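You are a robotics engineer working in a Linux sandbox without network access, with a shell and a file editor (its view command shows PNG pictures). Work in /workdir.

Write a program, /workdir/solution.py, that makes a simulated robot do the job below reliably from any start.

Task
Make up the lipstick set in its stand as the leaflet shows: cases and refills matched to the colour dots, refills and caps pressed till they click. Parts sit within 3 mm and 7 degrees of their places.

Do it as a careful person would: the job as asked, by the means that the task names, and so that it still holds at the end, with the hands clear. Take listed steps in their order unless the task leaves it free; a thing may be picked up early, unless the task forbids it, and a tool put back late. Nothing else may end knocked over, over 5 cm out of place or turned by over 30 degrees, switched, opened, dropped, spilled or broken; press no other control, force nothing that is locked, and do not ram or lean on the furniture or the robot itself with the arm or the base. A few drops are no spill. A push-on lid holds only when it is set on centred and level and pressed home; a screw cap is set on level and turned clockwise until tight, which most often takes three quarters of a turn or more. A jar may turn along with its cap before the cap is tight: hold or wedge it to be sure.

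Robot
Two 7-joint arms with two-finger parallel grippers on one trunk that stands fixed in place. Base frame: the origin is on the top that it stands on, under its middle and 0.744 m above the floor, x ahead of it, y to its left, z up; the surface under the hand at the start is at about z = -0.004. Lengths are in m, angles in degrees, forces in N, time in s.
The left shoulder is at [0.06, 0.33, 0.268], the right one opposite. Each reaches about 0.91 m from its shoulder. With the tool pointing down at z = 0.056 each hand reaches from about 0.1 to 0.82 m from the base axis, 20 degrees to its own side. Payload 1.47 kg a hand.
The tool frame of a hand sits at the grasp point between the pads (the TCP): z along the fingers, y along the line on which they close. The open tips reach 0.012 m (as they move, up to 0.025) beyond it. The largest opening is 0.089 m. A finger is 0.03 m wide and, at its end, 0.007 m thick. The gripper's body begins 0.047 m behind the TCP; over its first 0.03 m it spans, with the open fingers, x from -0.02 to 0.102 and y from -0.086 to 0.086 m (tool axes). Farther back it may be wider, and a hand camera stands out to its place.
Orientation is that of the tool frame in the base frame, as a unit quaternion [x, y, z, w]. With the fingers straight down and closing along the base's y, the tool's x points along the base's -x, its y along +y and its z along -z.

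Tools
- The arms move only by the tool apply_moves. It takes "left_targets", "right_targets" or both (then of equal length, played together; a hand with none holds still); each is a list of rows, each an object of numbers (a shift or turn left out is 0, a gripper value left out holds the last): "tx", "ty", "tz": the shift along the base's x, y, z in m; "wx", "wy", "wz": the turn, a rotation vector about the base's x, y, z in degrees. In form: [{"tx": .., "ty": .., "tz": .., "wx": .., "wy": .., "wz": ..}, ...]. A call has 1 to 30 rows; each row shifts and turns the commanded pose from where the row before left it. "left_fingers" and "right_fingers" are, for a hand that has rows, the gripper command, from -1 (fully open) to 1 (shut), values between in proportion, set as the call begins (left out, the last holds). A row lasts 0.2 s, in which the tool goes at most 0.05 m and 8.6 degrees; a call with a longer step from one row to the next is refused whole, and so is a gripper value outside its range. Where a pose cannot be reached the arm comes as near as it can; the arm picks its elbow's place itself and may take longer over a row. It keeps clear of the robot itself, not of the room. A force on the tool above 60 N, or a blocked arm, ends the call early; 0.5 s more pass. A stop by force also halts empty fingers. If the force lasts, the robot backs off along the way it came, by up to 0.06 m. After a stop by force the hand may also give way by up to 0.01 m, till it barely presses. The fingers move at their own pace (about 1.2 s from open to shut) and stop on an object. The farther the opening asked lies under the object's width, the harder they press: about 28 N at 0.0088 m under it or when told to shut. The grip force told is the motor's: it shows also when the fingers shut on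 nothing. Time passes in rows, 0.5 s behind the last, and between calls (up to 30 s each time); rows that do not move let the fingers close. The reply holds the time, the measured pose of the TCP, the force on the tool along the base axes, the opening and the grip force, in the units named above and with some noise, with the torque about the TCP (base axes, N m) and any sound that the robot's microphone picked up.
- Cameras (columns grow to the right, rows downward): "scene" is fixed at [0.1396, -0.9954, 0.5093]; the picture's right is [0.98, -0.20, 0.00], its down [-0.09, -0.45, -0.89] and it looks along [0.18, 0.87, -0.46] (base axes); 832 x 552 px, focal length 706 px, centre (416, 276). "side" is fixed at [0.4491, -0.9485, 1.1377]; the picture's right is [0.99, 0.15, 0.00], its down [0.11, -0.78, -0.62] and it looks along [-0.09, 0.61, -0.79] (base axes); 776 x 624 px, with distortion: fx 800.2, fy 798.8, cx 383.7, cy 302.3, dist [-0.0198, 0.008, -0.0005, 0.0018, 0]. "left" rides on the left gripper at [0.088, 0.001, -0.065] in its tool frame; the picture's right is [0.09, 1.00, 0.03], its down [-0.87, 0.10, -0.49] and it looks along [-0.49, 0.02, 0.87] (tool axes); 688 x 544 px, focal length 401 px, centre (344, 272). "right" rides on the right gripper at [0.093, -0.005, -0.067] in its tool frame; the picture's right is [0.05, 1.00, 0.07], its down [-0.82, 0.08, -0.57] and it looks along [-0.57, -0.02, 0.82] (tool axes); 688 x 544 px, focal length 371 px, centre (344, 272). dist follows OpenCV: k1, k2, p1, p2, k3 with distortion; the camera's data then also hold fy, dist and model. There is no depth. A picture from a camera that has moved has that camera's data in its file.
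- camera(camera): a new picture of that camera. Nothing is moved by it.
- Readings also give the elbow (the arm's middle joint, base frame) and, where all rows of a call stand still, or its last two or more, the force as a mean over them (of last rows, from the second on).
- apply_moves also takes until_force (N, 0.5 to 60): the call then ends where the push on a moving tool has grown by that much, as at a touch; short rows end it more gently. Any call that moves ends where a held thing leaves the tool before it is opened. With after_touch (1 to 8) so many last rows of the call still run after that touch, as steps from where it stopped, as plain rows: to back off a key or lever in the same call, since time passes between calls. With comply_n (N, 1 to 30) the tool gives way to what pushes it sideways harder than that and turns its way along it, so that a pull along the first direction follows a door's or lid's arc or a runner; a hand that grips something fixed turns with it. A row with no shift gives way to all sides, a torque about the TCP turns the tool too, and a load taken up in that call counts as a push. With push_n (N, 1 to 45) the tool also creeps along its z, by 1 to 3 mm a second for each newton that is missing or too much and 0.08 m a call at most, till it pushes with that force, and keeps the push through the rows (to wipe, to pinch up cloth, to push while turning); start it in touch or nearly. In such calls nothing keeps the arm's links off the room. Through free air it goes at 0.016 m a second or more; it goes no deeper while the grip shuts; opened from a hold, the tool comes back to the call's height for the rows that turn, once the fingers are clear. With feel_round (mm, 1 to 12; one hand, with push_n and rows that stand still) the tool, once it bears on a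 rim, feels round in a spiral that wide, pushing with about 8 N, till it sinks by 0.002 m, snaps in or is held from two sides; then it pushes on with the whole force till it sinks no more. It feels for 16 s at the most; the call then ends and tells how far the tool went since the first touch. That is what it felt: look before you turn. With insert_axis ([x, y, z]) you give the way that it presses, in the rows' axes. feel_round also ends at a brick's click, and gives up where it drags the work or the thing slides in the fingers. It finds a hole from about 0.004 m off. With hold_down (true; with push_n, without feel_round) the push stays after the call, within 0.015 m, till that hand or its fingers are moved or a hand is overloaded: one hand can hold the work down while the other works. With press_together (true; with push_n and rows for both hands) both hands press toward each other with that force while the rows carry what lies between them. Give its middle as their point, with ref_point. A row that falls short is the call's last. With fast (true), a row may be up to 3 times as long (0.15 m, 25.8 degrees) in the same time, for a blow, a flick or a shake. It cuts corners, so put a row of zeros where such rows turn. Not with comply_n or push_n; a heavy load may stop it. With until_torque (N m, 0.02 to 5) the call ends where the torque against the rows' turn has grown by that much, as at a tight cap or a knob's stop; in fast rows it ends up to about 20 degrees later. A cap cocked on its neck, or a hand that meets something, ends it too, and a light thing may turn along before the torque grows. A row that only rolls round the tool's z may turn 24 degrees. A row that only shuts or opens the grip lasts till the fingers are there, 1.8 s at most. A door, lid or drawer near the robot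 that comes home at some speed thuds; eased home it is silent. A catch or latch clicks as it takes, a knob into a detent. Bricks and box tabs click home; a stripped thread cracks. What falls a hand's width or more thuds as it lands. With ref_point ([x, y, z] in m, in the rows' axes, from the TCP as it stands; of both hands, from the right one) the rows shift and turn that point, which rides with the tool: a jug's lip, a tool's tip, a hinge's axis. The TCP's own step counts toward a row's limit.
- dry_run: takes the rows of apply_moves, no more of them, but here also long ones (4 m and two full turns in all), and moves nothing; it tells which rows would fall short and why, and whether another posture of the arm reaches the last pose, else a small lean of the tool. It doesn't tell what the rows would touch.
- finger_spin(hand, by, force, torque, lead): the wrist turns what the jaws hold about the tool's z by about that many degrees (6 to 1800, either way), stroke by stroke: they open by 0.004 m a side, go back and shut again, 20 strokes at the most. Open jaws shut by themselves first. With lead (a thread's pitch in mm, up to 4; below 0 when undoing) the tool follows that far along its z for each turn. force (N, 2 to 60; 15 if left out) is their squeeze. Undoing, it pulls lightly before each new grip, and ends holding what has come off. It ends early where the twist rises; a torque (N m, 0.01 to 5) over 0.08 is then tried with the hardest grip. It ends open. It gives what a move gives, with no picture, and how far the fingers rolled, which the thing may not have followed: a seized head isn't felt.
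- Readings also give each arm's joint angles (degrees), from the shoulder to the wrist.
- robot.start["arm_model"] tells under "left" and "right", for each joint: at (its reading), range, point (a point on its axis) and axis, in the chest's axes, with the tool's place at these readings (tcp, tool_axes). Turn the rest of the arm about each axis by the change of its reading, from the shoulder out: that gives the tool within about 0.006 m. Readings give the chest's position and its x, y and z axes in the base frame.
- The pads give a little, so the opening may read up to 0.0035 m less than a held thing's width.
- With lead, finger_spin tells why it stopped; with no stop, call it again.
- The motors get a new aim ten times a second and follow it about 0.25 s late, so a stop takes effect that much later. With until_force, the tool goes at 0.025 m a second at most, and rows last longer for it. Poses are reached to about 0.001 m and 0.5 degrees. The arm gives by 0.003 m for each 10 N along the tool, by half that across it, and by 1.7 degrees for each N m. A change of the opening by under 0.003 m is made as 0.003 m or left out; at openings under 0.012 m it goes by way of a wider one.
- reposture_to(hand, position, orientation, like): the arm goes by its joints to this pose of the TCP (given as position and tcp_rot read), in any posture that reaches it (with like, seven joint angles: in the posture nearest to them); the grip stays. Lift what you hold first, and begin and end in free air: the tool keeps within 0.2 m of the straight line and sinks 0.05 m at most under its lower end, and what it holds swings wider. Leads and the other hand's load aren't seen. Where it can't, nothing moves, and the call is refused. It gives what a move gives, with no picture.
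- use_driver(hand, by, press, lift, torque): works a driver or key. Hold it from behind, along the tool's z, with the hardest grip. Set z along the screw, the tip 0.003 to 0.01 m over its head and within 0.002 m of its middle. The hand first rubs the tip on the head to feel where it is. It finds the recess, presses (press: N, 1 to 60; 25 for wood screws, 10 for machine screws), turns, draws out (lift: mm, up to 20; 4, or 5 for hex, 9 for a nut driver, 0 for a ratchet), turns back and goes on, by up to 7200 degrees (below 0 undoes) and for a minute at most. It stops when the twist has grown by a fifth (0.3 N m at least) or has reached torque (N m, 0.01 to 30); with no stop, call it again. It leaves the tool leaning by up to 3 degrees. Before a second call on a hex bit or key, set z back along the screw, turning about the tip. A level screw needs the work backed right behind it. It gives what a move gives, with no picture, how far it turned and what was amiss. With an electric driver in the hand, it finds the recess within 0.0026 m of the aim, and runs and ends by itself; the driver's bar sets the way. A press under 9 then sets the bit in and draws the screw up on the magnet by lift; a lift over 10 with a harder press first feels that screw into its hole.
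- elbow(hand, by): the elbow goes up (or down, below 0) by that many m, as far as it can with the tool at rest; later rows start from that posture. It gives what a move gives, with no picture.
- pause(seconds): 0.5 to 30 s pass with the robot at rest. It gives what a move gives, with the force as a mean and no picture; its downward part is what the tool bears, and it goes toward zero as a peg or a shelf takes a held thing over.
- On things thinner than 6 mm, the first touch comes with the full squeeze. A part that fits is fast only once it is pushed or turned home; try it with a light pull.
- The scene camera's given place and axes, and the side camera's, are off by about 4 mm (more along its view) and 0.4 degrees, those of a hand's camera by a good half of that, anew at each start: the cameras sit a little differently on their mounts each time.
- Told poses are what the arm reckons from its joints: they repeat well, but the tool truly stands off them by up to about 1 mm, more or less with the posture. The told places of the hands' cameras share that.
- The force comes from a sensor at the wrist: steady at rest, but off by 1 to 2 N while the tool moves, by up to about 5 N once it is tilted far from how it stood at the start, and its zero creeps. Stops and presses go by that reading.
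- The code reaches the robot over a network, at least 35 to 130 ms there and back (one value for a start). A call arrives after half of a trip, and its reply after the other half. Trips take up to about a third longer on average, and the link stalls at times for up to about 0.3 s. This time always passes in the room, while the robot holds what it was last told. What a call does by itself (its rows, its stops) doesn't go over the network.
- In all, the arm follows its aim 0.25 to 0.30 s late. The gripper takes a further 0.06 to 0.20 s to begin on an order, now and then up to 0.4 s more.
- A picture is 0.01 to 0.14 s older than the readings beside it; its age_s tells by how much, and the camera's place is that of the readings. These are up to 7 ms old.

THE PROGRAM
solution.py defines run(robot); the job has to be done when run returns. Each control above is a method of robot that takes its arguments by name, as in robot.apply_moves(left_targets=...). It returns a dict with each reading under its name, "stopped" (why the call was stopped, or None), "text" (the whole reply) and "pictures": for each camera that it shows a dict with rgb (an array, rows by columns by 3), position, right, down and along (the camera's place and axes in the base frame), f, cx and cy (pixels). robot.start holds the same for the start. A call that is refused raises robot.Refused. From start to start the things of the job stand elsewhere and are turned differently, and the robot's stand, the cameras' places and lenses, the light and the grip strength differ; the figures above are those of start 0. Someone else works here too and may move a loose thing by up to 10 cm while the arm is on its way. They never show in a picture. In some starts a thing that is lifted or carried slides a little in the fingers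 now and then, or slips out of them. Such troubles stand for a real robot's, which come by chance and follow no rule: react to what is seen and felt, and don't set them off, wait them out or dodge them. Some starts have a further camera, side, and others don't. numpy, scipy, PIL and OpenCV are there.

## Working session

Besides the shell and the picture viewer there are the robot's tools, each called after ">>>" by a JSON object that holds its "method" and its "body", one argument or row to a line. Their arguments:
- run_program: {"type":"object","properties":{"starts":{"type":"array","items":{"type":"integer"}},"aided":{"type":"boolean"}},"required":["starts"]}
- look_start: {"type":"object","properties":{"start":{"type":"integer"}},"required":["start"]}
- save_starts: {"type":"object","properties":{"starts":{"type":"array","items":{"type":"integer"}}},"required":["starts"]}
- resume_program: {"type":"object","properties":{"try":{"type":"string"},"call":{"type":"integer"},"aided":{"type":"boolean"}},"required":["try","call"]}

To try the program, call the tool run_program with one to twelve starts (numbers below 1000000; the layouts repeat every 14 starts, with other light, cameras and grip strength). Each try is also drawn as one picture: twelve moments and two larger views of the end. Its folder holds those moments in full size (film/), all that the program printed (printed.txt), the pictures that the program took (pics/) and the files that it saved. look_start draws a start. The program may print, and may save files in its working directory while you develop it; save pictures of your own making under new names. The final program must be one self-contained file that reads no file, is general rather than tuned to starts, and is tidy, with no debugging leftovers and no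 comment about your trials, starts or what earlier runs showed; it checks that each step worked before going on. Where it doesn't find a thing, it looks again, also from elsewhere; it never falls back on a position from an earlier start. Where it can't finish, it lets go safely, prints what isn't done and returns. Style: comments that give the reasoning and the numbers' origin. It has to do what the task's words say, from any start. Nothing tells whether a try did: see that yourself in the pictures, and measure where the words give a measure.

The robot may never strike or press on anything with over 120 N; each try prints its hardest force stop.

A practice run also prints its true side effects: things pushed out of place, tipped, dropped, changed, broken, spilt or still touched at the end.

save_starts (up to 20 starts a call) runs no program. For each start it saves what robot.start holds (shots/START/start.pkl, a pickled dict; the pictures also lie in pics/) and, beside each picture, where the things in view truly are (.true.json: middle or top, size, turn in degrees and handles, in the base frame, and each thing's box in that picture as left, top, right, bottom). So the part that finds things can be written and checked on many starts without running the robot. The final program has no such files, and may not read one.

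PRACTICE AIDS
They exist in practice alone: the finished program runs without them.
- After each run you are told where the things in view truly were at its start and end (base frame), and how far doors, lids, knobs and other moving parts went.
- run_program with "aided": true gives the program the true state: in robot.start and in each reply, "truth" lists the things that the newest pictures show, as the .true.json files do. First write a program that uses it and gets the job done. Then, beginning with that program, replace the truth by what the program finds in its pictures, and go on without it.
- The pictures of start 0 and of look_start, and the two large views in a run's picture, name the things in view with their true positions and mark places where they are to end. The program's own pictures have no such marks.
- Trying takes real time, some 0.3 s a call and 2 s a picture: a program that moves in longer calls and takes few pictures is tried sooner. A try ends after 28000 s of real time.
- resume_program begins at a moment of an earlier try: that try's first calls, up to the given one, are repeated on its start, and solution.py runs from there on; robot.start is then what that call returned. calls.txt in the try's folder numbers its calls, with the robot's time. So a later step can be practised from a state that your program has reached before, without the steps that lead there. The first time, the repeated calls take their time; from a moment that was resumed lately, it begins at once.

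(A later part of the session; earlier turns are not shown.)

>>> {"method": "resume_program", "body": {
  "try": "039_start6",
  "call": 30,
  "aided": true
}}

```text
start 6: the program ran to its end; ended at 277 s after 101 calls; force stops 0; side effects: none; picture: runs/043_start6/film.png
truly, at the start (base frame, m): lipstick case middle [0.388, 0.137, 0.02], turned -46.0 degrees; lipstick case middle [0.291, 0.216, 0.02], turned -19.0 degrees; lipstick case middle [0.358, 0.084, 0.02], turned 154.0 degrees; lipstick case middle [0.244, 0.067, 0.02], turned 153.0 degrees; lip brush middle [0.403, -0.514, 0.051], turned 25.0 degrees; lipstick refill middle [0.13, -0.136, 0.006], turned 11.0 degrees; clear lipstick cap middle [0.206, 0.159, 0.01], turned -90.0 degrees; lipstick refill middle [0.356, -0.291, 0.006], turned -117.0 degrees; clear lipstick cap middle [0.091, -0.018, 0.01], turned 10.0 degrees; lipstick refill middle [0.413, -0.252, 0.006], turned -49.0 degrees; clear lipstick cap middle [0.156, -0.051, 0.01], turned 62.0 degrees; lipstick refill middle [0.3, -0.477, 0.006], turned 142.0 degrees; lipstick stand middle [0.306, -0.087, 0.012], turned -117.0 degrees; lipstick leaflet middle [0.632, -0.081, 0.125], turned -88.0 degrees; refill holder middle [0.408, -0.429, 0.007], turned -94.0 degrees
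truly, at the end (base frame, m): lipstick case middle [0.388, 0.137, 0.02], turned -46.0 degrees; lipstick case middle [0.291, 0.216, 0.02], turned -19.0 degrees; lipstick case middle [0.358, 0.084, 0.02], turned 154.0 degrees; lipstick case middle [0.244, 0.067, 0.02], turned 153.0 degrees; lip brush middle [0.403, -0.514, 0.051], turned 25.0 degrees; lipstick refill middle [0.13, -0.136, 0.006], turned 11.0 degrees; clear lipstick cap middle [0.206, 0.159, 0.01], turned -90.0 degrees; lipstick refill middle [0.356, -0.291, 0.006], turned -117.0 degrees; clear lipstick cap middle [0.091, -0.018, 0.01], turned 10.0 degrees; lipstick refill middle [0.413, -0.252, 0.006], turned -49.0 degrees; clear lipstick cap middle [0.156, -0.051, 0.01], turned 62.0 degrees; lipstick refill middle [0.3, -0.477, 0.006], turned 142.0 degrees; lipstick stand middle [0.306, -0.087, 0.012], turned -117.0 degrees; refill holder middle [0.408, -0.429, 0.007], turned -94.0 degrees; lipstick leaflet middle [0.638, -0.085, 0.125], turned -87.0 degrees
33 cap 0.042 0.241 85 right make 0.016 lean 20 3 1s
60 refill 0.038 -0.206 10 left make 0.016 lean 30 27 5s
67 case 0.053 0.247 288 right make 0.016 lean 20 7 3s
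67 cap 0.14 -0.337 264 NONE roll False 0 1s
73 refill 0.002 -0.089 186 left make 0.016 lean 45 6 1s
79 case 0.152 0.304 266 right make 0.016 lean 20 6 3s
82 cap 0.039 -0.248 233 right make 0.016 lean 60 3 1s
82 refill 0.06 0.425 170 NONE roll False 0 1s
95 case 0.095 -0.262 255 left make 0.016 lean 30 13 4s
99 cap 0.07 -0.073 260 left make 0.016 lean 0 4 1s
106 refill 0.105 0.236 237 right make 0.016 lean 30 7 1s
112 case 0.137 -0.261 154 left read 0.016 lean 15 6 6s
112 cap 0.114 0.421 37 NONE roll False 0 1s
125 refill 0.075 -0.243 173 left make 0.008 lean 60 13 2s
129 case 0.015 -0.098 105 left read 0.016 lean 0 4 0s
129 cap 0.067 0.414 202 NONE roll False 0 1s
131 Not done: case in place 1, case in place 2, case in place 3, case in place 4, refill in place 1, refill in place 2, refill in place 3, refill in place 4, cap in place 1, cap in place 2, cap in place 3, cap in place 4, brush in place 5.
131 end cpu 32 calls 131
```

```bash
cd /workdir && cat src/a_geometry.py src/b_things.py
```

```text
"""Make up the lipstick set in the leaflet's order: cases, refills, caps, brush.

The hand cameras find everything. A part that stands upright is taken from above and
put straight in. A part that lies is taken from above by its foot and passed to the
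other hand, which grips its head along the axis: so every insertion is a straight push
down. All lengths are in m, angles in radians unless a name says otherwise.
"""
import copy
import itertools
import re
from collections import Counter
from contextlib import contextmanager, suppress
from dataclasses import dataclass, field, replace
from functools import partial

import cv2
import numpy as np
from scipy import ndimage
from scipy.optimize import linear_sum_assignment
from scipy.spatial.distance import cdist
from scipy.spatial.transform import Rotation

# --------------------------------------------------------------------------- geometry

X, Y, Z = np.eye(3)
DEG = np.pi / 180
TOOL_DOWN = np.diag([-1., 1., -1.])
HANDS = ('left', 'right')
OTHER = {'left': 'right', 'right': 'left'}
NO_SPHERES = np.zeros((0, 4))
FAR = 9.
RANDOM = np.random.default_rng(0)


class Setback(Exception):
    """A step did not work out; the caller looks again and tries another way."""


def unit(v):
    return v / np.maximum(np.linalg.norm(v, axis=-1, keepdims=True), 1e-12)


def length(v):
    return np.linalg.norm(v, axis=-1)


def turn(axis, angle):
    """Rotation matrices about coordinate axis 0, 1 or 2."""
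    angle = np.asarray(angle, float)
    i, j = (axis + 1) % 3, (axis + 2) % 3
    R = np.zeros(angle.shape + (3, 3))
    R[..., axis, axis] = 1
    R[..., i, i] = R[..., j, j] = np.cos(angle)
    R[..., j, i] = np.sin(angle)
    R[..., i, j] = -R[..., j, i]
    return R


def heading(angle):
    return turn(2, angle)[..., 0]


def grid(*ranges):
    """Every combination of the given values, one to a row."""
    return np.stack(np.meshgrid(*ranges, indexing='ij'), -1).reshape(-1, len(ranges))


def frame(z, y):
    """The orientation with this z axis and with its y axis as near to y as can be."""
    x = unit(np.cross(y, z))
    return np.stack([x, np.cross(unit(z), x), unit(z) + 0 * x], -1)


def rotation_between(R_from, R_to):
    return Rotation.from_matrix(R_to @ R_from.T).as_rotvec()


def swing_onto(a, b):
    """The least rotation that takes one direction to another nearby."""
    return Rotation.from_rotvec(np.cross(a, b)).as_matrix()


def beads(start, end, radius):
    """Spheres (x, y, z, radius) strung closely enough to stand for a capsule."""
    count = int(np.ceil(length(np.subtract(end, start)) / (1.1 * radius))) + 1
    return np.c_[np.linspace(start, end, count), np.full(count, radius)]


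def with_radii(centres, radii):
    return np.concatenate([centres, np.broadcast_to(radii[:, None], centres.shape[:-1] + (1,))], -1)


def placed(spheres, p, R):
    """Spheres given in a frame, for one or many poses p, R of that frame."""
    return with_radii(spheres[:, :3] @ np.swapaxes(R, -1, -2) + p[..., None, :], spheres[:, 3])


def gaps_to(spheres, others):
    """Each sphere's gap to the nearest of the others."""
    gaps = (cdist(spheres.reshape(-1, 4)[:, :3], others[:, :3]) - others[:, 3]).min(1, initial=FAR)
    return gaps.reshape(spheres.shape[:-1]) - spheres[..., 3]


def climb(score, start, spread, rounds=14, count=160):
    """The values near 'start' that score best, and their score: each round draws round the best of the last."""
    middle, shape = np.array(start, float), np.diag(spread)
    for _ in range(rounds):
        draws = middle + RANDOM.normal(size=(count, len(shape))) @ shape
        best = draws[np.argsort(-score(draws))[:count // 8]]
        middle, shape = best.mean(0), (best - middle) / np.sqrt(len(best))
    return middle, score(middle[None])[0]


# --------------------------------------------------------------------------- the robot

# The right arm with all joints at zero, from its shoulder; this is robot.start's
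# arm_model turned back to zero. Its axes are z and y in turn. The left arm is its
# mirror image and reads the same angles.
SHOULDER = np.array([0.06, -0.33, 0.268])
JOINT_POINTS = np.array([[0, 0, 0], [0, 0, 0], [0, 0, .293], [.0525, 0, .293],
                         [-.025, 0, .6355], [-.025, 0, .6355], [-.101, 0, .7325]])
TCP_AT_ZERO = np.array([-.101, 0, .8823])
TOOL_AT_ZERO = np.diag([-1., -1., 1.])
JOINT_RANGE = DEG * np.array([[-175, 175], [-116, 118], [-175, 175], [-3, 181],
                              [-175, 175], [-95, 178], [-175, 175]])
MIRROR = {'right': np.array([1., 1., 1.]), 'left': np.array([1., -1., 1.])}
FULL_OPENING = 0.089
PAD_HALF_WIDTH = 0.016

# Capsules (link, from, to, radius) that follow the arm's outline in the fixed cameras.
ARM_CAPSULES = [
    (0, (0, 0, -.25), (0, 0, -.1), .050), (0, (0, 0, -.05), (0, 0, 0), .052),
    (1, (0, -.015, 0), (0, .075, 0), .052),
    (2, (0, .08, .03), (0, .08, .125), .045), (2, (0, .04, .125), (0, .04, .125), .048),
    (2, (0, 0, .125), (0, 0, .22), .048),
    (3, (.026, .01, .257), (.026, .01, .257), .048),
    (3, (.0525, .02, .293), (.0525, -.065, .293), .048),
    (4, (.027, -.075, .325), (-.025, -.075, .39), .040),
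    (4, (-.025, -.04, .39), (-.025, -.04, .39), .045),
    (4, (-.025, 0, .395), (-.025, 0, .49), .045),
    (5, (-.025, -.04, .53), (-.025, -.04, .53), .033),
    (5, (-.025, -.07, .565), (-.025, -.07, .6), .033),
    (5, (-.025, -.055, .6355), (-.025, .01, .6355), .043),
    (6, (-.063, 0, .6355), (-.063, 0, .6355), .043),
    (6, (-.101, 0, .63), (-.101, 0, .72), .043)]
ARM_SPHERES = np.vstack([beads(a, b, r) for _, a, b, r in ARM_CAPSULES])
ARM_LINKS = np.concatenate([[k] * len(beads(a, b, r)) for k, a, b, r in ARM_CAPSULES])
# The camera mast between the arms, and the plugs behind the arms' feet.
MAST_SPHERES = np.vstack([
    beads((0, 0, 0), (0, 0, .04), .054), beads((-.1, 0, .105), (.05, 0, .105), .028),
    beads((-.02, 0, .13), (-.155, 0, .65), .03), beads((-.155, 0, .7), (-.13, 0, .81), .06),
    [(-.01, .33, .04, .035), (-.01, -.33, .04, .035)]])
# dry_run tells that the robot keeps 16 mm from its links, and out of a zone at their feet.
LINK_GUARD = .016
FOOT_GUARDS = np.vstack([beads((.081, y, .055), (.072, y, .1), .066) for y in (.33, -.33)])


def link_frames(q):
    """Rotation and shift of each link of the right arm, for postures q (..., 7)."""
    R = np.broadcast_to(np.eye(3), q.shape[:-1] + (3, 3))
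    t = np.broadcast_to(SHOULDER, q.shape[:-1] + (3,))
    frames = [(R, t)]
    for i, point in enumerate(JOINT_POINTS):
        turned = R @ turn(2 - i % 2, q[..., i])
        R, t = turned, t + (R - turned) @ point
        frames.append((R, t))
    return frames


def link_spheres(hand, q, guard=0.):
    centres = np.concatenate([ARM_SPHERES[ARM_LINKS == k, :3] @ np.swapaxes(R, -1, -2) + t[..., None, :]
                              for k, (R, t) in enumerate(link_frames(q))], -2)
    return with_radii(centres * MIRROR[hand], ARM_SPHERES[:, 3] + guard)


def tool_pose(hand, q):
    R, t = link_frames(q)[7]
    m = MIRROR[hand]
    return (R @ TCP_AT_ZERO + t) * m, R @ TOOL_AT_ZERO * np.outer(m, m)


def jacobian(hand, q):
    """Shift (rows 0-2) and turn (rows 3-5) of the tool for each joint's turn."""
    frames = link_frames(q)
    tcp = frames[7][0] @ TCP_AT_ZERO + frames[7][1]
    axes = np.array([R[:, 2 - i % 2] for i, (R, _) in enumerate(frames[:7])])
    points = np.array([R @ p + t for p, (R, t) in zip(JOINT_POINTS, frames)])
    m = MIRROR[hand]
    return np.c_[np.cross(axes, tcp - points) * m, axes * m * m[1]].T


def give(hand, q):
    """Shift and turn of the tool for each newton that pushes it up.

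    The joints' stiffness (N m a radian) is fitted to the readings under a push of 50 N;
    the 0.3 mm on top is the robot's own figure.
    """
    J = jacobian(hand, q)
    return (J / [1150, 1150, 770, 770, 770, 600, 600]) @ J[2] + np.r_[.0003 * Z, 0, 0, 0]


def joint_room(q):
    """How far the joint nearest to its stop can still turn."""
    return np.minimum(q - JOINT_RANGE[:, 0], JOINT_RANGE[:, 1] - q).min(-1)


def postures(hand, p, R):
    """All postures that put the tool at p, R, with the last joint taken in 5 degree steps.

    That joint fixes the wrist's centre, whose distance from the shoulder fixes the
    elbow's bend; the other angles follow in two times two ways.
    """
    m = MIRROR[hand]
    q7 = np.arange(-165, 166, 5) * DEG
    R6 = (R * np.outer(m, m)) @ TOOL_AT_ZERO @ turn(2, -q7)
    wrist = p * m - SHOULDER + R6 @ (JOINT_POINTS[5] - TCP_AT_ZERO)
    upper, fore = JOINT_POINTS[3], JOINT_POINTS[4] - JOINT_POINTS[3]
    a, b = length(upper), length(fore)
    found = []
    with np.errstate(invalid='ignore'):
        q4 = np.arccos(upper @ fore / (a * b)) + np.arccos(
            (length(wrist) ** 2 - a * a - b * b) / (2 * a * b))
        s4 = (-turn(1, -q4) @ upper - fore).T       # the shoulder as link 4 sees it
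        s6 = -np.einsum('nji,nj->in', R6, wrist)    # and as link 6 does
        for flip, side in itertools.product((1, -1), repeat=2):
            q6 = flip * np.arccos(s4[2] / np.hypot(s6[0], s6[2])) - np.arctan2(s6[0], s6[2])
            q5 = np.arctan2(0, s4[0]) - np.arctan2(s6[1], np.cos(q6) * s6[0] + np.sin(q6) * s6[2])
            R3 = R6 @ turn(1, -q6) @ turn(2, -q5) @ turn(1, -q4)
            found.append(np.c_[np.arctan2(side * R3[:, 1, 2], side * R3[:, 0, 2]),
                               side * np.arccos(R3[:, 2, 2]),
                               np.arctan2(side * R3[:, 2, 1], -side * R3[:, 2, 0]), q4, q5, q6, q7])
        middle = JOINT_RANGE.mean(1)
        q = (np.vstack(found) - middle + np.pi) % (2 * np.pi) - np.pi + middle
        return q[joint_room(q) > 3 * DEG]


def follow_line(hand, q, p, R):
    """Postures along a straight tool move, with the least joint motion as the robot does it.

    Gives None where the line cannot be followed.
    """
    p0, R0 = tool_pose(hand, q)
    swing = rotation_between(R0, R)
    path = [q]
    for t in np.linspace(0, 1, int(max(length(p - p0) / .008, length(swing) / .06)) + 2)[1:]:
        for _ in range(2):
            at, facing = tool_pose(hand, q)
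            error = np.r_[p0 + t * (p - p0) - at,
                          rotation_between(facing, Rotation.from_rotvec(t * swing).as_matrix() @ R0)]
            J = jacobian(hand, q)
            q = q + J.T @ np.linalg.solve(J @ J.T + 1e-5 * np.eye(6), error)
        if joint_room(q) < DEG or length(error) > .003 or np.abs(q - path[-1]).max() > .2:
            return None
        path.append(q)


def tip_reach(opening):
    """How far the fingertips stand past the TCP; they swing on links 55 mm long."""
    return np.sqrt(.055 ** 2 - (opening / 2 - .009) ** 2) - .030


def pad_corners(opening):
    """The pad on the tool's +y side; it is 32 mm wide, 39 mm long and 6.5 mm thick."""
    return grid((-PAD_HALF_WIDTH, PAD_HALF_WIDTH), (0, .0065), (-.039, 0)) + [0, opening / 2, tip_reach(opening)]


def hand_spheres(opening):
    """The gripper in its tool frame, as measured with the other hand's camera."""
    tip, y = tip_reach(opening), opening / 2
    finger = np.array(
        [(x, y + .0033, tip - .0033, .0033) for x in np.linspace(-.0127, .0127, 5)]      # pad
        + [(x, y + .0033, tip - z, .0033) for x in (-.0127, .0127) for z in (.011, .019, .027, .035)]
        + [(0, y + .007, tip - z, .007) for z in (.015, .025, .035)]                     # its rib
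        + [(x, y + .011, tip - .048, .010) for x in (-.007, .007)]                       # knuckle
        + [(0, .5 * y + .016, -.038, .013), (0, y + .028, tip - .058, .010),             # links
           (0, .8 * y + .043, tip - .071, .013)])
    body = ([(x, s, -.066, .021) for x in (-.007, .014) for s in (-.033, 0, .033)]
            + [(.002, -.018, -.095, .035), (.002, .018, -.095, .035), (0, 0, -.13, .045),
               (-.04, 0, -.093, .023), (-.04, 0, -.112, .023),                           # box
               (.052, 0, -.111, .013), (.073, 0, -.095, .013), (.097, 0, -.078, .026)])  # camera
    return np.vstack([finger, finger * [1, -1, 1, 1], body])




# --------------------------------------------------------------------------- the things

# Sizes were measured in the hand cameras' pictures and hold for a stand 0.22 m long.
# All things of the set scale with the stand, whose length is measured at every start.

@dataclass(frozen=True)
class Kind:
    name: str
    zones: tuple    # (upper end, radius, surface) of each cylinder, from the foot up
    stands: bool    # whether it is laid out on its foot
    gold: float     # height of the middle of its largest gold band
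    seat: float     # height of the foot over the stand's top when the part is home
    mouth: float    # height there of the rim that it has to pass
    hold: float     # height over the foot at which the fingertips end when it is put in


CASE = Kind('case', ((.026, .0100, 'colour'), (.0283, .0100, 'gold'), (.0402, .0082, 'gold')),
            stands=True, gold=.033, seat=-.0154, mouth=0, hold=.021)
REFILL = Kind('refill', ((.0214, .0064, 'gold'), (.0296, .0064, 'colour'), (.0337, .0064, 'gold'),
                         (.046, .0054, 'colour')),
              stands=False, gold=.011, seat=.0060, mouth=.0246, hold=.025)
CAP = Kind('cap', ((.0043, .0108, 'gold'), (.0455, .0107, 'clear')),
           stands=False, gold=.003, seat=.0130, mouth=.0246, hold=.024)
BRUSH = Kind('brush', ((.057, .0056, 'black'), (.068, .0053, 'gold'), (.079, .0038, 'gold'),
                       (.0905, .002, 'any')),
             stands=True, gold=.067, seat=-.0154, mouth=0, hold=.040)
KINDS = (CASE, REFILL, CAP, BRUSH)      # in the leaflet's order

STAND_SIZE = np.array([.220, .067, .0249])
SOCKETS = np.array([(x, .008, STAND_SIZE[2]) for x in (-.084, -.041, .002, .045, .088)])
DOTS = SOCKETS[:4] - .028 * Y
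HOLDER_SIZE = np.array([.210, .043, .0154])
HOLES = np.array([(x, 0, .005) for x in (-.084, -.042, 0, .042, .084)])     # their floors
EASEL_SIZE = np.array([.185, .403, .255])
# The table stands in a corner, with a wall just behind its far and its left edge.
TABLE_SIZE = np.array([.825, 1.255, 0])
WALL_GAP = .01
# The flange at the foot of each arm.
FLANGES = np.vstack([np.c_[(SHOULDER * [1, 1, 0] + .053 * heading(np.arange(24) * 15 * DEG)) * m,
                           np.full(24, .010)] for m in MIRROR.values()])


@dataclass(eq=False)
class Part:
    """A case, refill, cap or brush; the axis points from the foot to the head."""
    kind: Kind
    foot: np.ndarray
    axis: np.ndarray
    scale: float
    tints: list = field(default_factory=list)       # (slant, tint) of each look at its colour

    @property
    def height(self):
        return self.kind.zones[-1][0] * self.scale

    @property
    def width(self):
        return 2 * self.kind.zones[0][1] * self.scale

    @property
    def firm(self):
        """The length from the foot up to the lipstick or the bristles."""
        return self.kind.zones[-2 if self.kind in (REFILL, BRUSH) else -1][0] * self.scale

    @property
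    def middle(self):
        return self.at(self.height / 2)

    @property
    def odd(self):
        """Whether it rests otherwise than its kind is laid out."""
        return abs(self.axis[2] - self.kind.stands) > .01

    @property
    def tint(self):
        """A glossy side seen at a glance mirrors the table, so the squarest looks count most."""
        slants, tints = zip(*self.tints or [(1, (0, 0))])
        return np.average(tints, 0, np.sin(slants) ** 12)

    def at(self, height):
        return self.foot + height * self.axis

    def moved(self, p, R):
        return replace(self, foot=R @ self.foot + p, axis=R @ self.axis)

    def seen_from(self, p, R):
        return self.moved(-R.T @ p, R.T)

    def is_near(self, other):
        """Whether a grasp planned for the one will do, with a small correction, for the other."""
        return length(self.middle - other.middle) < .008 and self.axis @ other.axis > np.cos(8 * DEG)

    def spheres(self):
        return beads(self.at(self.width / 3), self.at(self.height - self.width / 3), .53 * self.width)


@dataclass
class Block:
    """A box that stands level: the middle of its underside, its turn and its size."""
    foot: np.ndarray
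    yaw: float
    size: np.ndarray

    def to_world(self, local):
        return self.foot + np.asarray(local) @ turn(2, self.yaw).T

    def to_local(self, points):
        return (points - self.foot) @ turn(2, self.yaw)

    def corners(self, margin=0.):
        return self.to_world(grid((-.5, .5), (-.5, .5), (0, 1)) * (self.size + [2 * margin, 2 * margin, 0]))

    def inset(self, points):
        """How far points lie inside the outline seen from above."""
        return (self.size[:2] / 2 - np.abs(self.to_local(points)[..., :2])).min(-1)

    def distance(self, points):
        over = np.abs(self.to_local(points) - Z * self.size[2] / 2) - self.size / 2
        return length(np.maximum(over, 0)) + np.minimum(over.max(-1), 0)


# The dark mat under each arm; parts may lie across its edge.
FOOT_PLATES = [Block(np.array([.053, y, -.012]), 0, np.array([.170, .128, .012])) for y in (.33, -.33)]


class Stand(Block):
    @property
    def scale(self):
        return self.size[0] / STAND_SIZE[0]

    def over_socket(self, socket, height=0.):
        return self.to_world((SOCKETS[socket] + height * Z) * self.scale)

    @property
    def cap_to_top(self):
        """From a cap's seat to the bare top between two dots, where the fingers clear the lipsticks."""
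        return turn(2, self.yaw) @ [.0215, -.034, -CAP.seat] * self.scale

    def home(self, kind, socket):
        return Part(kind, self.over_socket(socket, kind.seat), Z, self.scale)


class Easel(Block):
    """The leaflet: a board that leans from the near lower edge to the far upper one."""

    def corners(self, margin=0., low=0.):
        """'low' leaves that share of the board out, at its foot."""
        wedge = np.array([(x, y, z) for x, z in ((low - .5, low), (.5, 0), (.5, 1)) for y in (-.5, .5)])
        return self.to_world(wedge * (self.size + [2 * margin, 2 * margin, margin]))

    def distance(self, points):
        board = unit(np.array([-self.size[2], 0, self.size[0]]))
        return np.maximum(super().distance(points), (self.to_local(points) - Z * self.size[2] / 2) @ board)


@dataclass
class Room:
    """All that is known of the surroundings."""
    table: Block = None
    easel: Easel = None
    stand: Stand = None
    holder: Block = None
    scale: float = 1.
    colours: np.ndarray = None                      # the tints of the four dots
    loose: list = field(default_factory=list)
    seated: list = field(default_factory=list)      # (kind, socket)
    caution: float = 0.                             # extra gap to walls and leaflet, after a bump

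    @property
    def level(self):
        return self.table.foot[2]

    def blocks(self):
        return [block for block in (self.stand, self.holder) if block]

    def floor_at(self, point):
        """The height of what a part would rest on there."""
        return self.level + max([block.size[2] for block in self.blocks() if block.inset(point) > 0], default=0)

    def openness(self, points, but=None):
        """How far points on the table are from the nearest thing or edge."""
        things = np.vstack([MAST_SPHERES, FOOT_GUARDS] + [part.spheres() for part in self.parts() if part is not but])
        return np.min([block.distance(points) for block in self.blocks()] + [
            -self.easel.inset(points), self.table.inset(points), gaps_to(with_radii(points, np.zeros(1)), things)], 0)

    def parts(self):
        return self.loose + [self.stand.home(*place) for place in self.seated]
```

```bash
cd /workdir && cat src/c_plan.py src/d_arm.py
```

```text
# --------------------------------------------------------------------------- planning

# About how far a turn of each joint by one radian moves the arm.
LEVERS = np.array([.5, .5, .35, .35, .2, .25, .08])
# The gaps to the table, walls, leaflet, things and the rest of the robot are kept apart,
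# for the tool and for the links; last comes the arm's gap to itself. DOUBT is how wrong
# each may be (the links add the play of the elbow); ROOMY is wanted on top in transit.
DOUBT = np.array([.0005, .010, .004, .001, .002, .01, .015, .012, .01, .002, LINK_GUARD])
WALLS_AND_LEAFLET = [1, 2, 6, 7]
ROOMY = np.array([.070, .040, .030, .025, .030, .06, .030, .030, .03, .030, .012])


def plain(hand, q):
    """Whether a posture is fit to pause in: tool low and downward, wrist bent and well out.

    reposture_to only takes a posture near the one asked. With a straight wrist, or with
    the upper arm leaning far back, the nearest that it finds may be quite another.
    """
    p, R = tool_pose(hand, q)
    wrist = p - .2 * R[..., 2] - SHOULDER * MIRROR[hand]
    return ((p[..., 2] < .5) & (p[..., 0] > 0) & (R[..., 2, 2] < 0) & (length(wrist[..., :2]) > .15)
            & (np.abs(q[..., 5]) > 15 * DEG) & (q[..., 1] > -52 * DEG))


@dataclass
class Way:
    """Straight tool moves from pose to pose, with the postures that they pass through."""
    cost: float
    poses: list
    postures: np.ndarray


class Space:
    """Where one arm can go with its fingers at one opening."""

    def __init__(self, room, hand, opening, avoid=NO_SPHERES, load=None, without=()):
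        self.room, self.hand = room, hand
        self.tool = np.vstack([hand_spheres(opening), load.spheres() if load else NO_SPHERES])
        self.parts = np.vstack([FLANGES] + [part.spheres() for part in room.parts() if not any(
            length((part.foot - point)[:2]) < .004 for point in without)])
        other_foot = link_spheres(OTHER[hand], np.zeros(7), LINK_GUARD)[ARM_LINKS == 0]
        self.robot = np.vstack([MAST_SPHERES, FOOT_GUARDS, other_foot, avoid])

    def _gaps_of(self, spheres):
        room, centres = self.room, spheres[..., :3]
        local = room.table.to_local(centres)
        to_walls = (room.table.size / 2 - local)[..., :2]
        # Beyond the table's right edge is a bed, with its head and pillows toward the far wall.
        to_bed = np.maximum(room.table.size[1] + .07 - to_walls[..., 1], local[..., 2] - .7 * (1 - to_walls[..., 0]))
        table, walls, easel, blocks = np.array(np.broadcast_arrays(
            local[..., 2], np.minimum(to_walls.min(-1) + WALL_GAP, to_bed) - room.caution,
            room.easel.distance(centres) - room.caution,
            np.min([block.distance(centres) for block in room.blocks()], 0, initial=FAR))) - spheres[..., 3]
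        return np.stack([table, walls, easel, np.minimum(blocks, gaps_to(spheres, self.parts)),
                         gaps_to(spheres, self.robot)], -1).min(-2)

    def tool_gaps(self, p, R):
        return self._gaps_of(placed(self.tool, p, R)) - DOUBT[:5]

    def gaps(self, q):
        """The eleven gaps for each of the postures q; all are positive where it is free."""
        tool, links = placed(self.tool, *tool_pose(self.hand, q)), link_spheres(self.hand, q)
        own = np.min([(length(a[:, :, None, :3] - b[:, None, :, :3]) - a[:, :, None, 3] - b[:, None, :, 3]).min((1, 2))
                      for a, b in ((tool[:, self.tool[:, 3] > .005], links[:, ARM_LINKS < 6]),
                                   (links[:, ARM_LINKS > 4], links[:, ARM_LINKS < 3]))], 0)
        return np.c_[self._gaps_of(tool), self._gaps_of(links[:, ARM_LINKS > 0]), own] - DOUBT

    def ways(self, q_now, options, each=6):
        """Up to so many ways to run through each of the options (cost, poses), roughly the best first."""
        ranked = []
        for cost, poses in options:
            points = np.vstack([np.linspace(a[0], b[0], 7) for a, b in zip(poses, poses[1:] + poses[-1:])])
            gaps = self.tool_gaps(points, poses[-1][1]).min(0)
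            if gaps.min() > 0:
                # A gap that shrinks to nothing weighs as much as a metre of travel.
                cost += np.exp(-gaps[1:] / [.015, .008, .003, .008]).sum()
                q = postures(self.hand, *poses[-1])
                # Stops, a straight elbow or wrist, leaning back and twisting make moves unsure.
                poor = (np.exp(-joint_room(q) / (8 * DEG)) + np.exp((35 * DEG - q[:, 3]) / (10 * DEG))
                        + np.exp(-np.abs(q[:, 5]) / (15 * DEG)) + 2 * np.maximum(-50 * DEG - q[:, 1], 0)
                        + .08 * q[:, 2] ** 2 + .04 * q[:, 4] ** 2)
                ranked += [(c, poses, posture) for c, posture in
                           zip(cost + poor + .4 * length((q - q_now) * LEVERS), q)]
        ranked.sort(key=lambda entry: entry[0])
        tries = Counter()
        for first in range(0, len(ranked), 250):
            batch = ranked[first:first + 250]
            gaps = self.gaps(np.array([entry[2] for entry in batch]))[:, 5:]
            costs = np.array([entry[0] for entry in batch]) + np.exp(-np.maximum(gaps, 0) / .015).sum(1)
            for i in np.argsort(costs):
                _, poses, q = batch[i]
                if gaps[i].min() > 0 and tries[id(poses)] < each:
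                    tries[id(poses)] += 1
                    path = self.follow(q, poses[-2::-1])
                    if path is not None:
                        yield Way(costs[i], poses, path[::-1])

    def follow(self, q, poses):
        """The postures on straight moves from q through the poses, or None if they aren't free."""
        path = q[None]
        for pose in poses:
            line = follow_line(self.hand, path[-1], *pose)
            if line is None or self.gaps(line[1:]).min() < 0:
                return None
            path = np.vstack([path, line])
        return path

    def route(self, start, goal):
        """Postures to pass on straight joint moves; two random trees grow till they meet."""
        ends = np.array([start, goal])
        end_gaps = self.gaps(ends)
        if end_gaps[1].min() < 0:
            raise Setback(f'something is in the way of the {self.hand} arm')

        def free(a, b):
            q = np.linspace(a, b, int(np.abs(b - a) @ LEVERS / .02) + 2)
            # Where an end is tight, the gap only has to widen with the distance from it.
            away = np.maximum(length((q - ends[:, None]) * LEVERS) - .04, 0)[..., None]
            need = np.minimum(share * ROOMY, (np.minimum(end_gaps * .7, end_gaps - .001)[:, None]
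                                              + .25 * share * away).min(0))
            return all((self.gaps(q[i::4]) >= need[i::4]).all() for i in range(min(4, len(q))))

        for share, draws in ((1, 150), (.5, 400), (.2, 1000)):
            path = [start, goal] if free(start, goal) else None
            trees = [[[start]], [[goal]]]
            for draw in range(draws):
                if path:
                    break
                aim = np.clip(start + RANDOM.random() * (goal - start) + RANDOM.normal(size=7)
                              * RANDOM.uniform(.1, .4 + min(draw / 60, 1.5)), *(JOINT_RANGE + [.08, -.08]).T)
                mine, theirs = trees[draw % 2], trees[1 - draw % 2]
                branch = min(mine, key=lambda b: length((b[-1] - aim) * LEVERS))
                q = branch[-1] + (aim - branch[-1]) * min(1, .25 / length((aim - branch[-1]) * LEVERS))
                if plain(self.hand, q) and free(branch[-1], q):
                    mine.append(branch + [q])
                    facing = min(theirs, key=lambda b: length((b[-1] - q) * LEVERS))
                    if free(q, facing[-1]):
                        path = (mine[-1] + facing[::-1])[::-1 if draw % 2 else 1]
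            if path:
                short, i = [], 0
                while i < len(path) - 1:
                    i = next(j for j in range(len(path) - 1, i, -1) if j == i + 1 or free(path[i], path[j]))
                    short.append(path[i])
                return short
        raise Setback(f'no free route for the {self.hand} arm')


# --------------------------------------------------------------------------- the arms

TOUCH = 4.                          # N; twice the force reading's error on the move
OUT_OF_BOUNDS = 'no clear posture'  # dry_run's words for a pose that cannot be had in any way


class Slipped(Setback):
    """The fingers no longer hold their part."""

    def __init__(self, arm):
        super().__init__(f'the {arm.load.kind.name} slipped out of the {arm.hand} hand')
        self.arm, self.part = arm, arm.carried


class Stopped(Setback):
    """A move ended early where no touch was expected."""


class Refused(Setback):
    """The robot would not make a move; nothing has moved."""


class Arm:
    """One arm: its readings and its moves. Both arms share one dict of readings."""

    def __init__(self, robot, hand, readings, room):
        self.robot, self.hand, self.readings, self.room = robot, hand, readings, room
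        self.other = None
        self.load = None                    # the part in the fingers, in the tool frame
        self.clicked = False                # whether a catch was heard to take since this was cleared
        shot = readings['pictures'][hand]   # the camera's pose and its error, in the tool frame too
        self.camera_place = (shot['position'] - self.p) @ self.R
        self.camera_axes = np.array([shot['right'], shot['down'], shot['along']]) @ self.R
        self.camera_error = find_camera_error(Picture(shot), self.p, self.R, self.opening)
        self.camera_white = np.zeros(2)     # shared with its pictures, and set once the stand is seen

    def _reading(self, name):
        return np.asarray(self.readings[f'{self.hand}_{name}'], float)

    q = property(lambda self: self._reading('joint angles') * DEG)
    p = property(lambda self: self._reading('position'))
    R = property(lambda self: Rotation.from_quat(self._reading('tcp_rot')).as_matrix())
    force = property(lambda self: self._reading('contact_force'))
    opening = property(lambda self: float(self._reading('grip_width')))
    carried = property(lambda self: self.load.moved(self.p, self.R))

    def spheres(self, q=None, guard=LINK_GUARD):
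        """The arm as it stands, or all that it fills in the given postures."""
        tool = np.vstack([hand_spheres(self.opening), self.load.spheres() if self.load else NO_SPHERES])
        pose = (self.p, self.R) if q is None else tool_pose(self.hand, q)
        return np.concatenate([link_spheres(self.hand, self.q if q is None else q, guard),
                               placed(tool, *pose)], -2).reshape(-1, 4)

    def call(self, control, **arguments):
        """Run a control of the robot and tell whether it ended at a touch that was asked for."""
        try:
            self.readings.update(getattr(self.robot, control)(**arguments))
        except self.robot.Refused as refusal:
            raise Refused(f'{control} was refused: {refusal}') from refusal
        self.clicked |= bool(re.search('heard:.*(snap|click)', self.readings['text']))
        for arm in (self, self.other):
            gone = re.search(f'{arm.hand} hand.*left the tool', self.readings['stopped'] or '')
            if arm.load and (gone or arm.opening < .4 * arm.load.width):
                slip, arm.load = Slipped(arm), None
                raise slip
        if self.readings['stopped'] and 'until_force' not in arguments:
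            self.room.caution += .01 * (control == 'reposture_to')
            raise Stopped(f'the {self.hand} arm met something: {self.readings["stopped"]}')
        return bool(self.readings['stopped'])

    def rows(self, shift, swing=(0, 0, 0), step=.025):
        """Equal rows for a straight move; a call takes 30, each of 8.6 degrees at most."""
        count = int(np.clip(np.ceil(max(length(shift) / step, length(swing) / (6 * DEG))), 1, 27))
        row = np.r_[shift, np.divide(swing, DEG)] / count
        return [dict(zip(('tx', 'ty', 'tz', 'wx', 'wy', 'wz'), row.tolist()))] * count

    def play(self, rows, **options):
        return self.call('apply_moves', **{f'{self.hand}_targets': rows}, **options)

    def shift(self, shift, swing=(0, 0, 0), step=.025, **options):
        return self.play(self.rows(shift, swing, step), **options)

    def move(self, p, R, step=.025, **options):
        return self.shift(p - self.p, rotation_between(self.R, R), step, **options)

    def dry_run(self, p, R):
        return self.robot.dry_run(**{f'{self.hand}_targets': self.rows(p - self.p, rotation_between(self.R, R))})['text']

    def approach(self, p, R):
        """A straight move that ends at any touch; tells whether it arrived.

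        It halts halfway, so that the rest can make up for the joints' friction.
        """
        halfway = p + min(.02, length(self.p - p) / 2) * unit(self.p - p)
        return not (self.move(halfway, R, step=.005, until_force=TOUCH + 1) or self.move(p, R, step=.003, until_force=TOUCH))

    def touch_down(self, lowest):
        """Go straight down till the tool bears on something, at most to this height."""
        self.shift((lowest - self.p[2]) * Z, step=.002, until_force=TOUCH)
        self.unload()

    @contextmanager
    def reaching(self, out=Z):
        """Whatever happens on a reach into a tight place, the tool comes straight out again."""
        def back_out():
            way = (entry - self.p) @ out
            if way > .003:
                self.shift(way * out, step=.012)

        entry = self.p
        try:
            yield
        finally:
            try:
                back_out()
            finally:
                back_out()      # a slip cuts the first move short

    def unload(self):
        """Rise till the tool no longer presses down."""
        if self.force[2] > 2:
            self.shift((self.force[2] - 1) * give(self.hand, self.q)[2] * Z)

    def set_opening(self, opening):
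        if abs(opening - self.opening) > .002:
            command = float(np.clip(1 - 2 * opening / FULL_OPENING, -1, 1))
            self.play([{}, {}], **{f'{self.hand}_fingers': command})

    def grip(self, part):
        """Shut the fingers on a part; the opening tells whether it is between them."""
        opening = self.opening
        self.set_opening(0)
        if abs(self.opening - part.width) > .003:
            self.set_opening(opening)
            raise Setback(f'the fingers missed the {part.kind.name}')
        held = part.seen_from(self.p, self.R)
        axis = unit(held.axis * [1, 0, 1])
        self.load = replace(held, foot=held.middle * [1, 0, 1] - axis * held.height / 2, axis=axis)

    def release(self, opening):
        self.load = None
        self.set_opening(opening)

    def swing_to(self, q):
        """A straight joint move, halved as often as it takes. Tells whether the arm took this posture."""
        line = np.linspace(self.q, q, 9)
        points, facings = tool_pose(self.hand, line)
        # reposture_to lets the tool stray by 0.2 m and sink by 0.05 m; half of that is used.
        if (length(points - np.linspace(points[0], points[-1], 9)).max() > .1
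                or points[[0, -1], 2].min() - points[:, 2].min() > .025):
            return self.swing_to(line[4]) and self.swing_to(q)
        try:
            self.call('reposture_to', hand=self.hand, position=points[-1].tolist(), like=(q / DEG).tolist(),
                      orientation=Rotation.from_matrix(facings[-1]).as_quat().tolist())
        except Refused:
            if np.abs(q - self.q).max() > 12 * DEG:
                return self.swing_to(line[4]) and self.swing_to(q)
            self.move(points[-1], facings[-1])
        return length(link_spheres(self.hand, q) - link_spheres(self.hand, self.q)).max() < .04

    def travel(self, goal):
        """Go to a posture by a free route; plan anew where the arm has left it."""
        for _ in range(4):
            space = Space(self.room, self.hand, self.opening, self.other.spheres(), self.load)
            if all(self.swing_to(q) for q in space.route(self.q, goal)):
                return
        raise Setback(f'the {self.hand} arm does not take the posture asked')

    def give_way(self, spheres, gap=.025):
        """Draw back, by the least move, till the arm is well clear of these spheres."""
        if gaps_to(self.spheres()[(ARM_LINKS < 2).sum():], spheres).min() > gap:
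            return
        space = Space(self.room, self.hand, self.opening, self.other.spheres(), self.load)
        q = self.q + RANDOM.normal(size=(6000, 7)) * RANDOM.uniform(.1, 1, (6000, 1)) * [1, .7, .4, .7, .4, .5, .3]
        q = q[(joint_room(q) > 5 * DEG) & plain(self.hand, q) & (tool_pose(self.hand, q)[0][:, 2] > .15)]
        q = q[np.argsort(length((q - self.q) * LEVERS) + .1 * q[:, 2] ** 2)]
        for share in (1, .5, .1):
            for batch in np.array_split(q, 20):
                batch = batch[(space.gaps(batch) > share * ROOMY).all(1)]
                for posture in batch:
                    if gaps_to(self.spheres(posture)[(ARM_LINKS < 2).sum():], spheres).min() > share * (3 * gap + LINK_GUARD) - LINK_GUARD:
                        return self.travel(posture)

    def enter(self, ways, keep_free=NO_SPHERES, other_stays=False):
        """Go to the beginning of the first of these ways that the robot can take, and give that way."""
        failed, barred, trouble = [], set(), Setback(f'no free pose for the {self.hand} arm')
        for way in ways:
            if id(way.poses) in barred or any(length((way.postures[0] - q) * LEVERS) < .15 for q in failed):
                continue
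            # Near its own body the robot is warier than the model. Once it has said no, it is asked beforehand.
            if barred and OUT_OF_BOUNDS in self.dry_run(*way.poses[-1]):
                barred.add(id(way.poses))
                continue
            try:
                if not other_stays:
                    self.other.give_way(np.vstack([keep_free, self.spheres(np.vstack([
                        .3 * self.q + .7 * way.postures[0], way.postures[[0, -1]]]))]))
                    if gaps_to(self.spheres(way.postures, guard=0), self.other.spheres()).min() < 0:
                        raise Setback(f'the {self.other.hand} arm cannot make room')
                self.travel(way.postures[0])
                if len(way.poses) == 1 or 'fall short' not in (verdict := self.dry_run(*way.poses[-1])):
                    return way
                if OUT_OF_BOUNDS in verdict and not barred:
                    barred.add(id(way.poses))
                    continue
            except Slipped:
                raise
            except Setback as setback:
                trouble = setback
            failed.append(way.postures[0])
            if len(failed) == 4:
                break
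        raise trouble
```

```bash
cd /workdir && cat src/h_grasps.py; cat build.py
```

```text
# --------------------------------------------------------------------------- tool poses

WORK_AREA = np.array([.28, 0, 0])   # between the arms, where both reach well
LIFT = .065     # a straight lift this long clears everything on the table but the brush


def upright(part):
    return abs(part.axis[2]) > .7


def by_head(load):
    """Whether a part's foot points out of the fingers, so that it can be put in from above."""
    return load.axis[2] < -.8


def grasps(part, lean, height, across=None, skew=0.):
    """Options to take a loose part at this height over its foot.

    The tool leans in the plane of its pads. 'across' is where on the fingertips' edge the
    part is taken, from the middle toward the lower corner. A lying part may be taken
    askew: the shutting fingers swing it into line.
    """
    tips = part.at(height)
    if upright(part):
        yaws = np.arange(0, 360, 15) * DEG
        # So near the lower corner that this dips by 2.5 mm only and will clear the stand.
        usual = PAD_HALF_WIDTH - .0025 / max(np.sin(abs(lean)), .0025 / PAD_HALF_WIDTH)
    else:
        yaws = np.arctan2(part.axis[1], part.axis[0]) + skew + np.array([0, np.pi])
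        # The tips reach well past the axis, but stay 3 mm over the table.
        tips = tips - Z * min(part.width / 2 - .003, .006)
        usual = PAD_HALF_WIDTH * (lean != 0)
    across = (usual if across is None else across) * (-1 if lean < 0 else 1)
    options = []
    slope = swing_onto(Z, part.axis if part.axis[2] > .7 else Z)
    for R in slope @ turn(2, yaws) @ TOOL_DOWN @ turn(1, lean):
        p = tips + R @ [across, 0, -tip_reach(part.width)]
        back = slope @ Z if part.kind is BRUSH else -R[:, 2]
        options.append(((abs(lean) + 2 * abs(skew)) / (25 * DEG), [(p + LIFT * back, R), (p, R)]))
    return options


def ready_grasps(part):
    """Grasps from which a part can go straight in, or straight to the other hand."""
    if part.axis[2] > .7:
        return [option for lean in np.array([0, 15, -15, 30, -30]) * DEG
                for option in grasps(part, lean, part.kind.hold * part.scale)]
    return grasps(part, 0, .013 * upright(part))


def makeshift_grasps(part):
    """Grasps good enough to get a part out of a tight place."""
    leans = np.array([0, 10, 20, 30, 45, 60, -10, -20, -30]) * DEG
    if upright(part):
        return [option for lean in leans for across in (None, -.008)
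                for option in grasps(part, lean, part.kind.hold * part.scale, across)]
    return [(cost + abs(share - .5), poses) for lean in leans for skew in np.array([0, 15, -15, 30, -30]) * DEG
            for share in ((.2, .5, .8) if lean else (0, .5, 1))
            for cost, poses in grasps(part, lean, share * part.firm, skew=skew)]


def pose_for(load, foot, axis, across):
    """The tool pose that brings a held part there, with the fingers closing along 'across'."""
    R = frame(axis, across) @ frame(load.axis, Y).T
    return foot - R @ load.foot, R


def from_above(pose, height=LIFT):
    return [(pose[0] + height * Z, pose[1]), pose]


def held_by_head(part, hold=None):
    """A part in the tool frame, lined up with the fingers, whose tips end at this height over its foot."""
    return replace(part, foot=Z * (tip_reach(part.width) + (hold or part.kind.hold * part.scale)), axis=-Z)


def insertions(stand, load, socket):
    """Options to put a held part in; best with the camera over the dots, where nothing hides them."""
    home = stand.home(load.kind, socket)
    return [(.25 * (1 + np.sin(yaw)) + .5 * (abs(np.sin(yaw)) < .45),
             from_above(pose_for(load, home.foot, Z, -heading(stand.yaw + yaw + 90 * DEG)), max(LIFT, load.height - .005)))
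            for yaw in np.arange(0, 360, 15) * DEG]


def with_detour(options, shift):
    """The same options, after a dip to a point that is so far from their end."""
    return [(cost, [(over, R), (over + shift * [1, 1, 0], R), (p + shift, R), (over + shift * [1, 1, 0], R), (over, R), (p, R)])
            for cost, ((over, R), (p, _)) in options]


def open_spots(room, spots, near):
    """The spots with their costs, the best first: on bare table and not far from a point."""
    costs = 25 * np.maximum(.08 - room.openness(spots), 0) + 3 * length((spots - near)[:, :2])
    return [(costs[i], spots[i]) for i in np.argsort(costs)]


def offerings(room, load, hand):
    """Options to hold a part out between the arms, its head toward the other hand."""
    spots = open_spots(room, grid(np.arange(.2, .42, .05), np.arange(-.16, .2, .07), [room.level]), WORK_AREA)
    options = []
    for (cost, spot), (z, bearing, rise) in itertools.product(spots[:5] + spots[5::6], grid((.11, .16, .24), (70, 90, 110), (25, 45, 60))):
        axis = MIRROR[OTHER[hand]] * (turn(2, -bearing * DEG) @ turn(1, -rise * DEG) @ X)
        for across in (np.cross(Z, axis), np.cross(axis, Z)):
            p, R = pose_for(load, spot + z * Z, axis, across)
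            # Best with both tools pointing downward alike, and low, where a part has not far to fall.
            if R[2, 2] < .05:
                options.append((cost + 2 * abs(R[2, 2] + axis[2]) + 8 * z, [(p, R)]))
    return options


def receptions(part, giver_R):
    """Options to take a part by its head; best across the fingers that hold it, so each pair lines it up one way."""
    options = []
    for angle in np.array([90, -90, 60, -60, 120, -120, 0, 180]) * DEG:
        across = Rotation.from_rotvec(angle * part.axis).apply(giver_R[:, 1])
        p, R = pose_for(held_by_head(part), part.foot, part.axis, across)
        options.append((2 * np.cos(angle) ** 2, [(p + (part.height - part.kind.hold + .02) * part.axis, R), (p, R)]))
    return options


def at_rest(part, level):
    """The part standing or lying squarely on the table, below where it is."""
    axis = Z * np.sign(part.axis[2]) if upright(part) else unit(part.axis * [1, 1, 0])
    middle = np.r_[part.middle[:2], level + (part.height if upright(part) else part.width) / 2]
    return replace(part, foot=middle - axis * part.height / 2, axis=axis)


def resting_places(room, load, p, R):
    """Options to put a held part down in the open near p, with the tool leaning as in R."""
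    part = at_rest(load.moved(p, R), room.level)
    spots = grid(np.arange(.2, .45, .025), np.arange(-.4, .41, .025), [part.middle[2]])
    return [(cost, from_above((spot - spin @ R @ load.middle, spin @ R)))
            for cost, spot in open_spots(room, spots, (2 * WORK_AREA + part.middle) / 3)[:30:2]
            for spin in turn(2, np.arange(0, 360, 45) * DEG)]


def strokes(room, part):
    """Options to roll a lying part into the open under the edge of the shut fingertips.

    The part goes half as far as the tips, so these have to start that far behind its top.
    The poses are 10 mm over it, and the rest of the way down is felt.
    """
    sides = np.cross([Z, -Z], part.axis)
    side = sides[np.argmax(room.openness(part.middle + .02 * sides, but=part))]
    top, options = part.at(.45 * part.firm) + (part.width / 2 + tip_reach(0) + .01) * Z, []
    for roll, across in itertools.product((.02, .012, .007, .004, .002), (part.axis, -part.axis)):
        start, R = top + (PAD_HALF_WIDTH - .002 - roll) * side, frame(-Z, across)
        options.append((-200 * roll, from_above((start, R)) + [(start + 2 * roll * side, R)]))
    return options


import glob,sys
s=''.join(open(f).read() for f in sorted(glob.glob('src/*.py')))
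open('lib.py','w').write(s)
if len(sys.argv)>1:
    for f in sys.argv[1:]:
        if f!='final': s+='\n'+open(f).read()
    open('solution.py','w').write(s.rstrip()+'\n')
```

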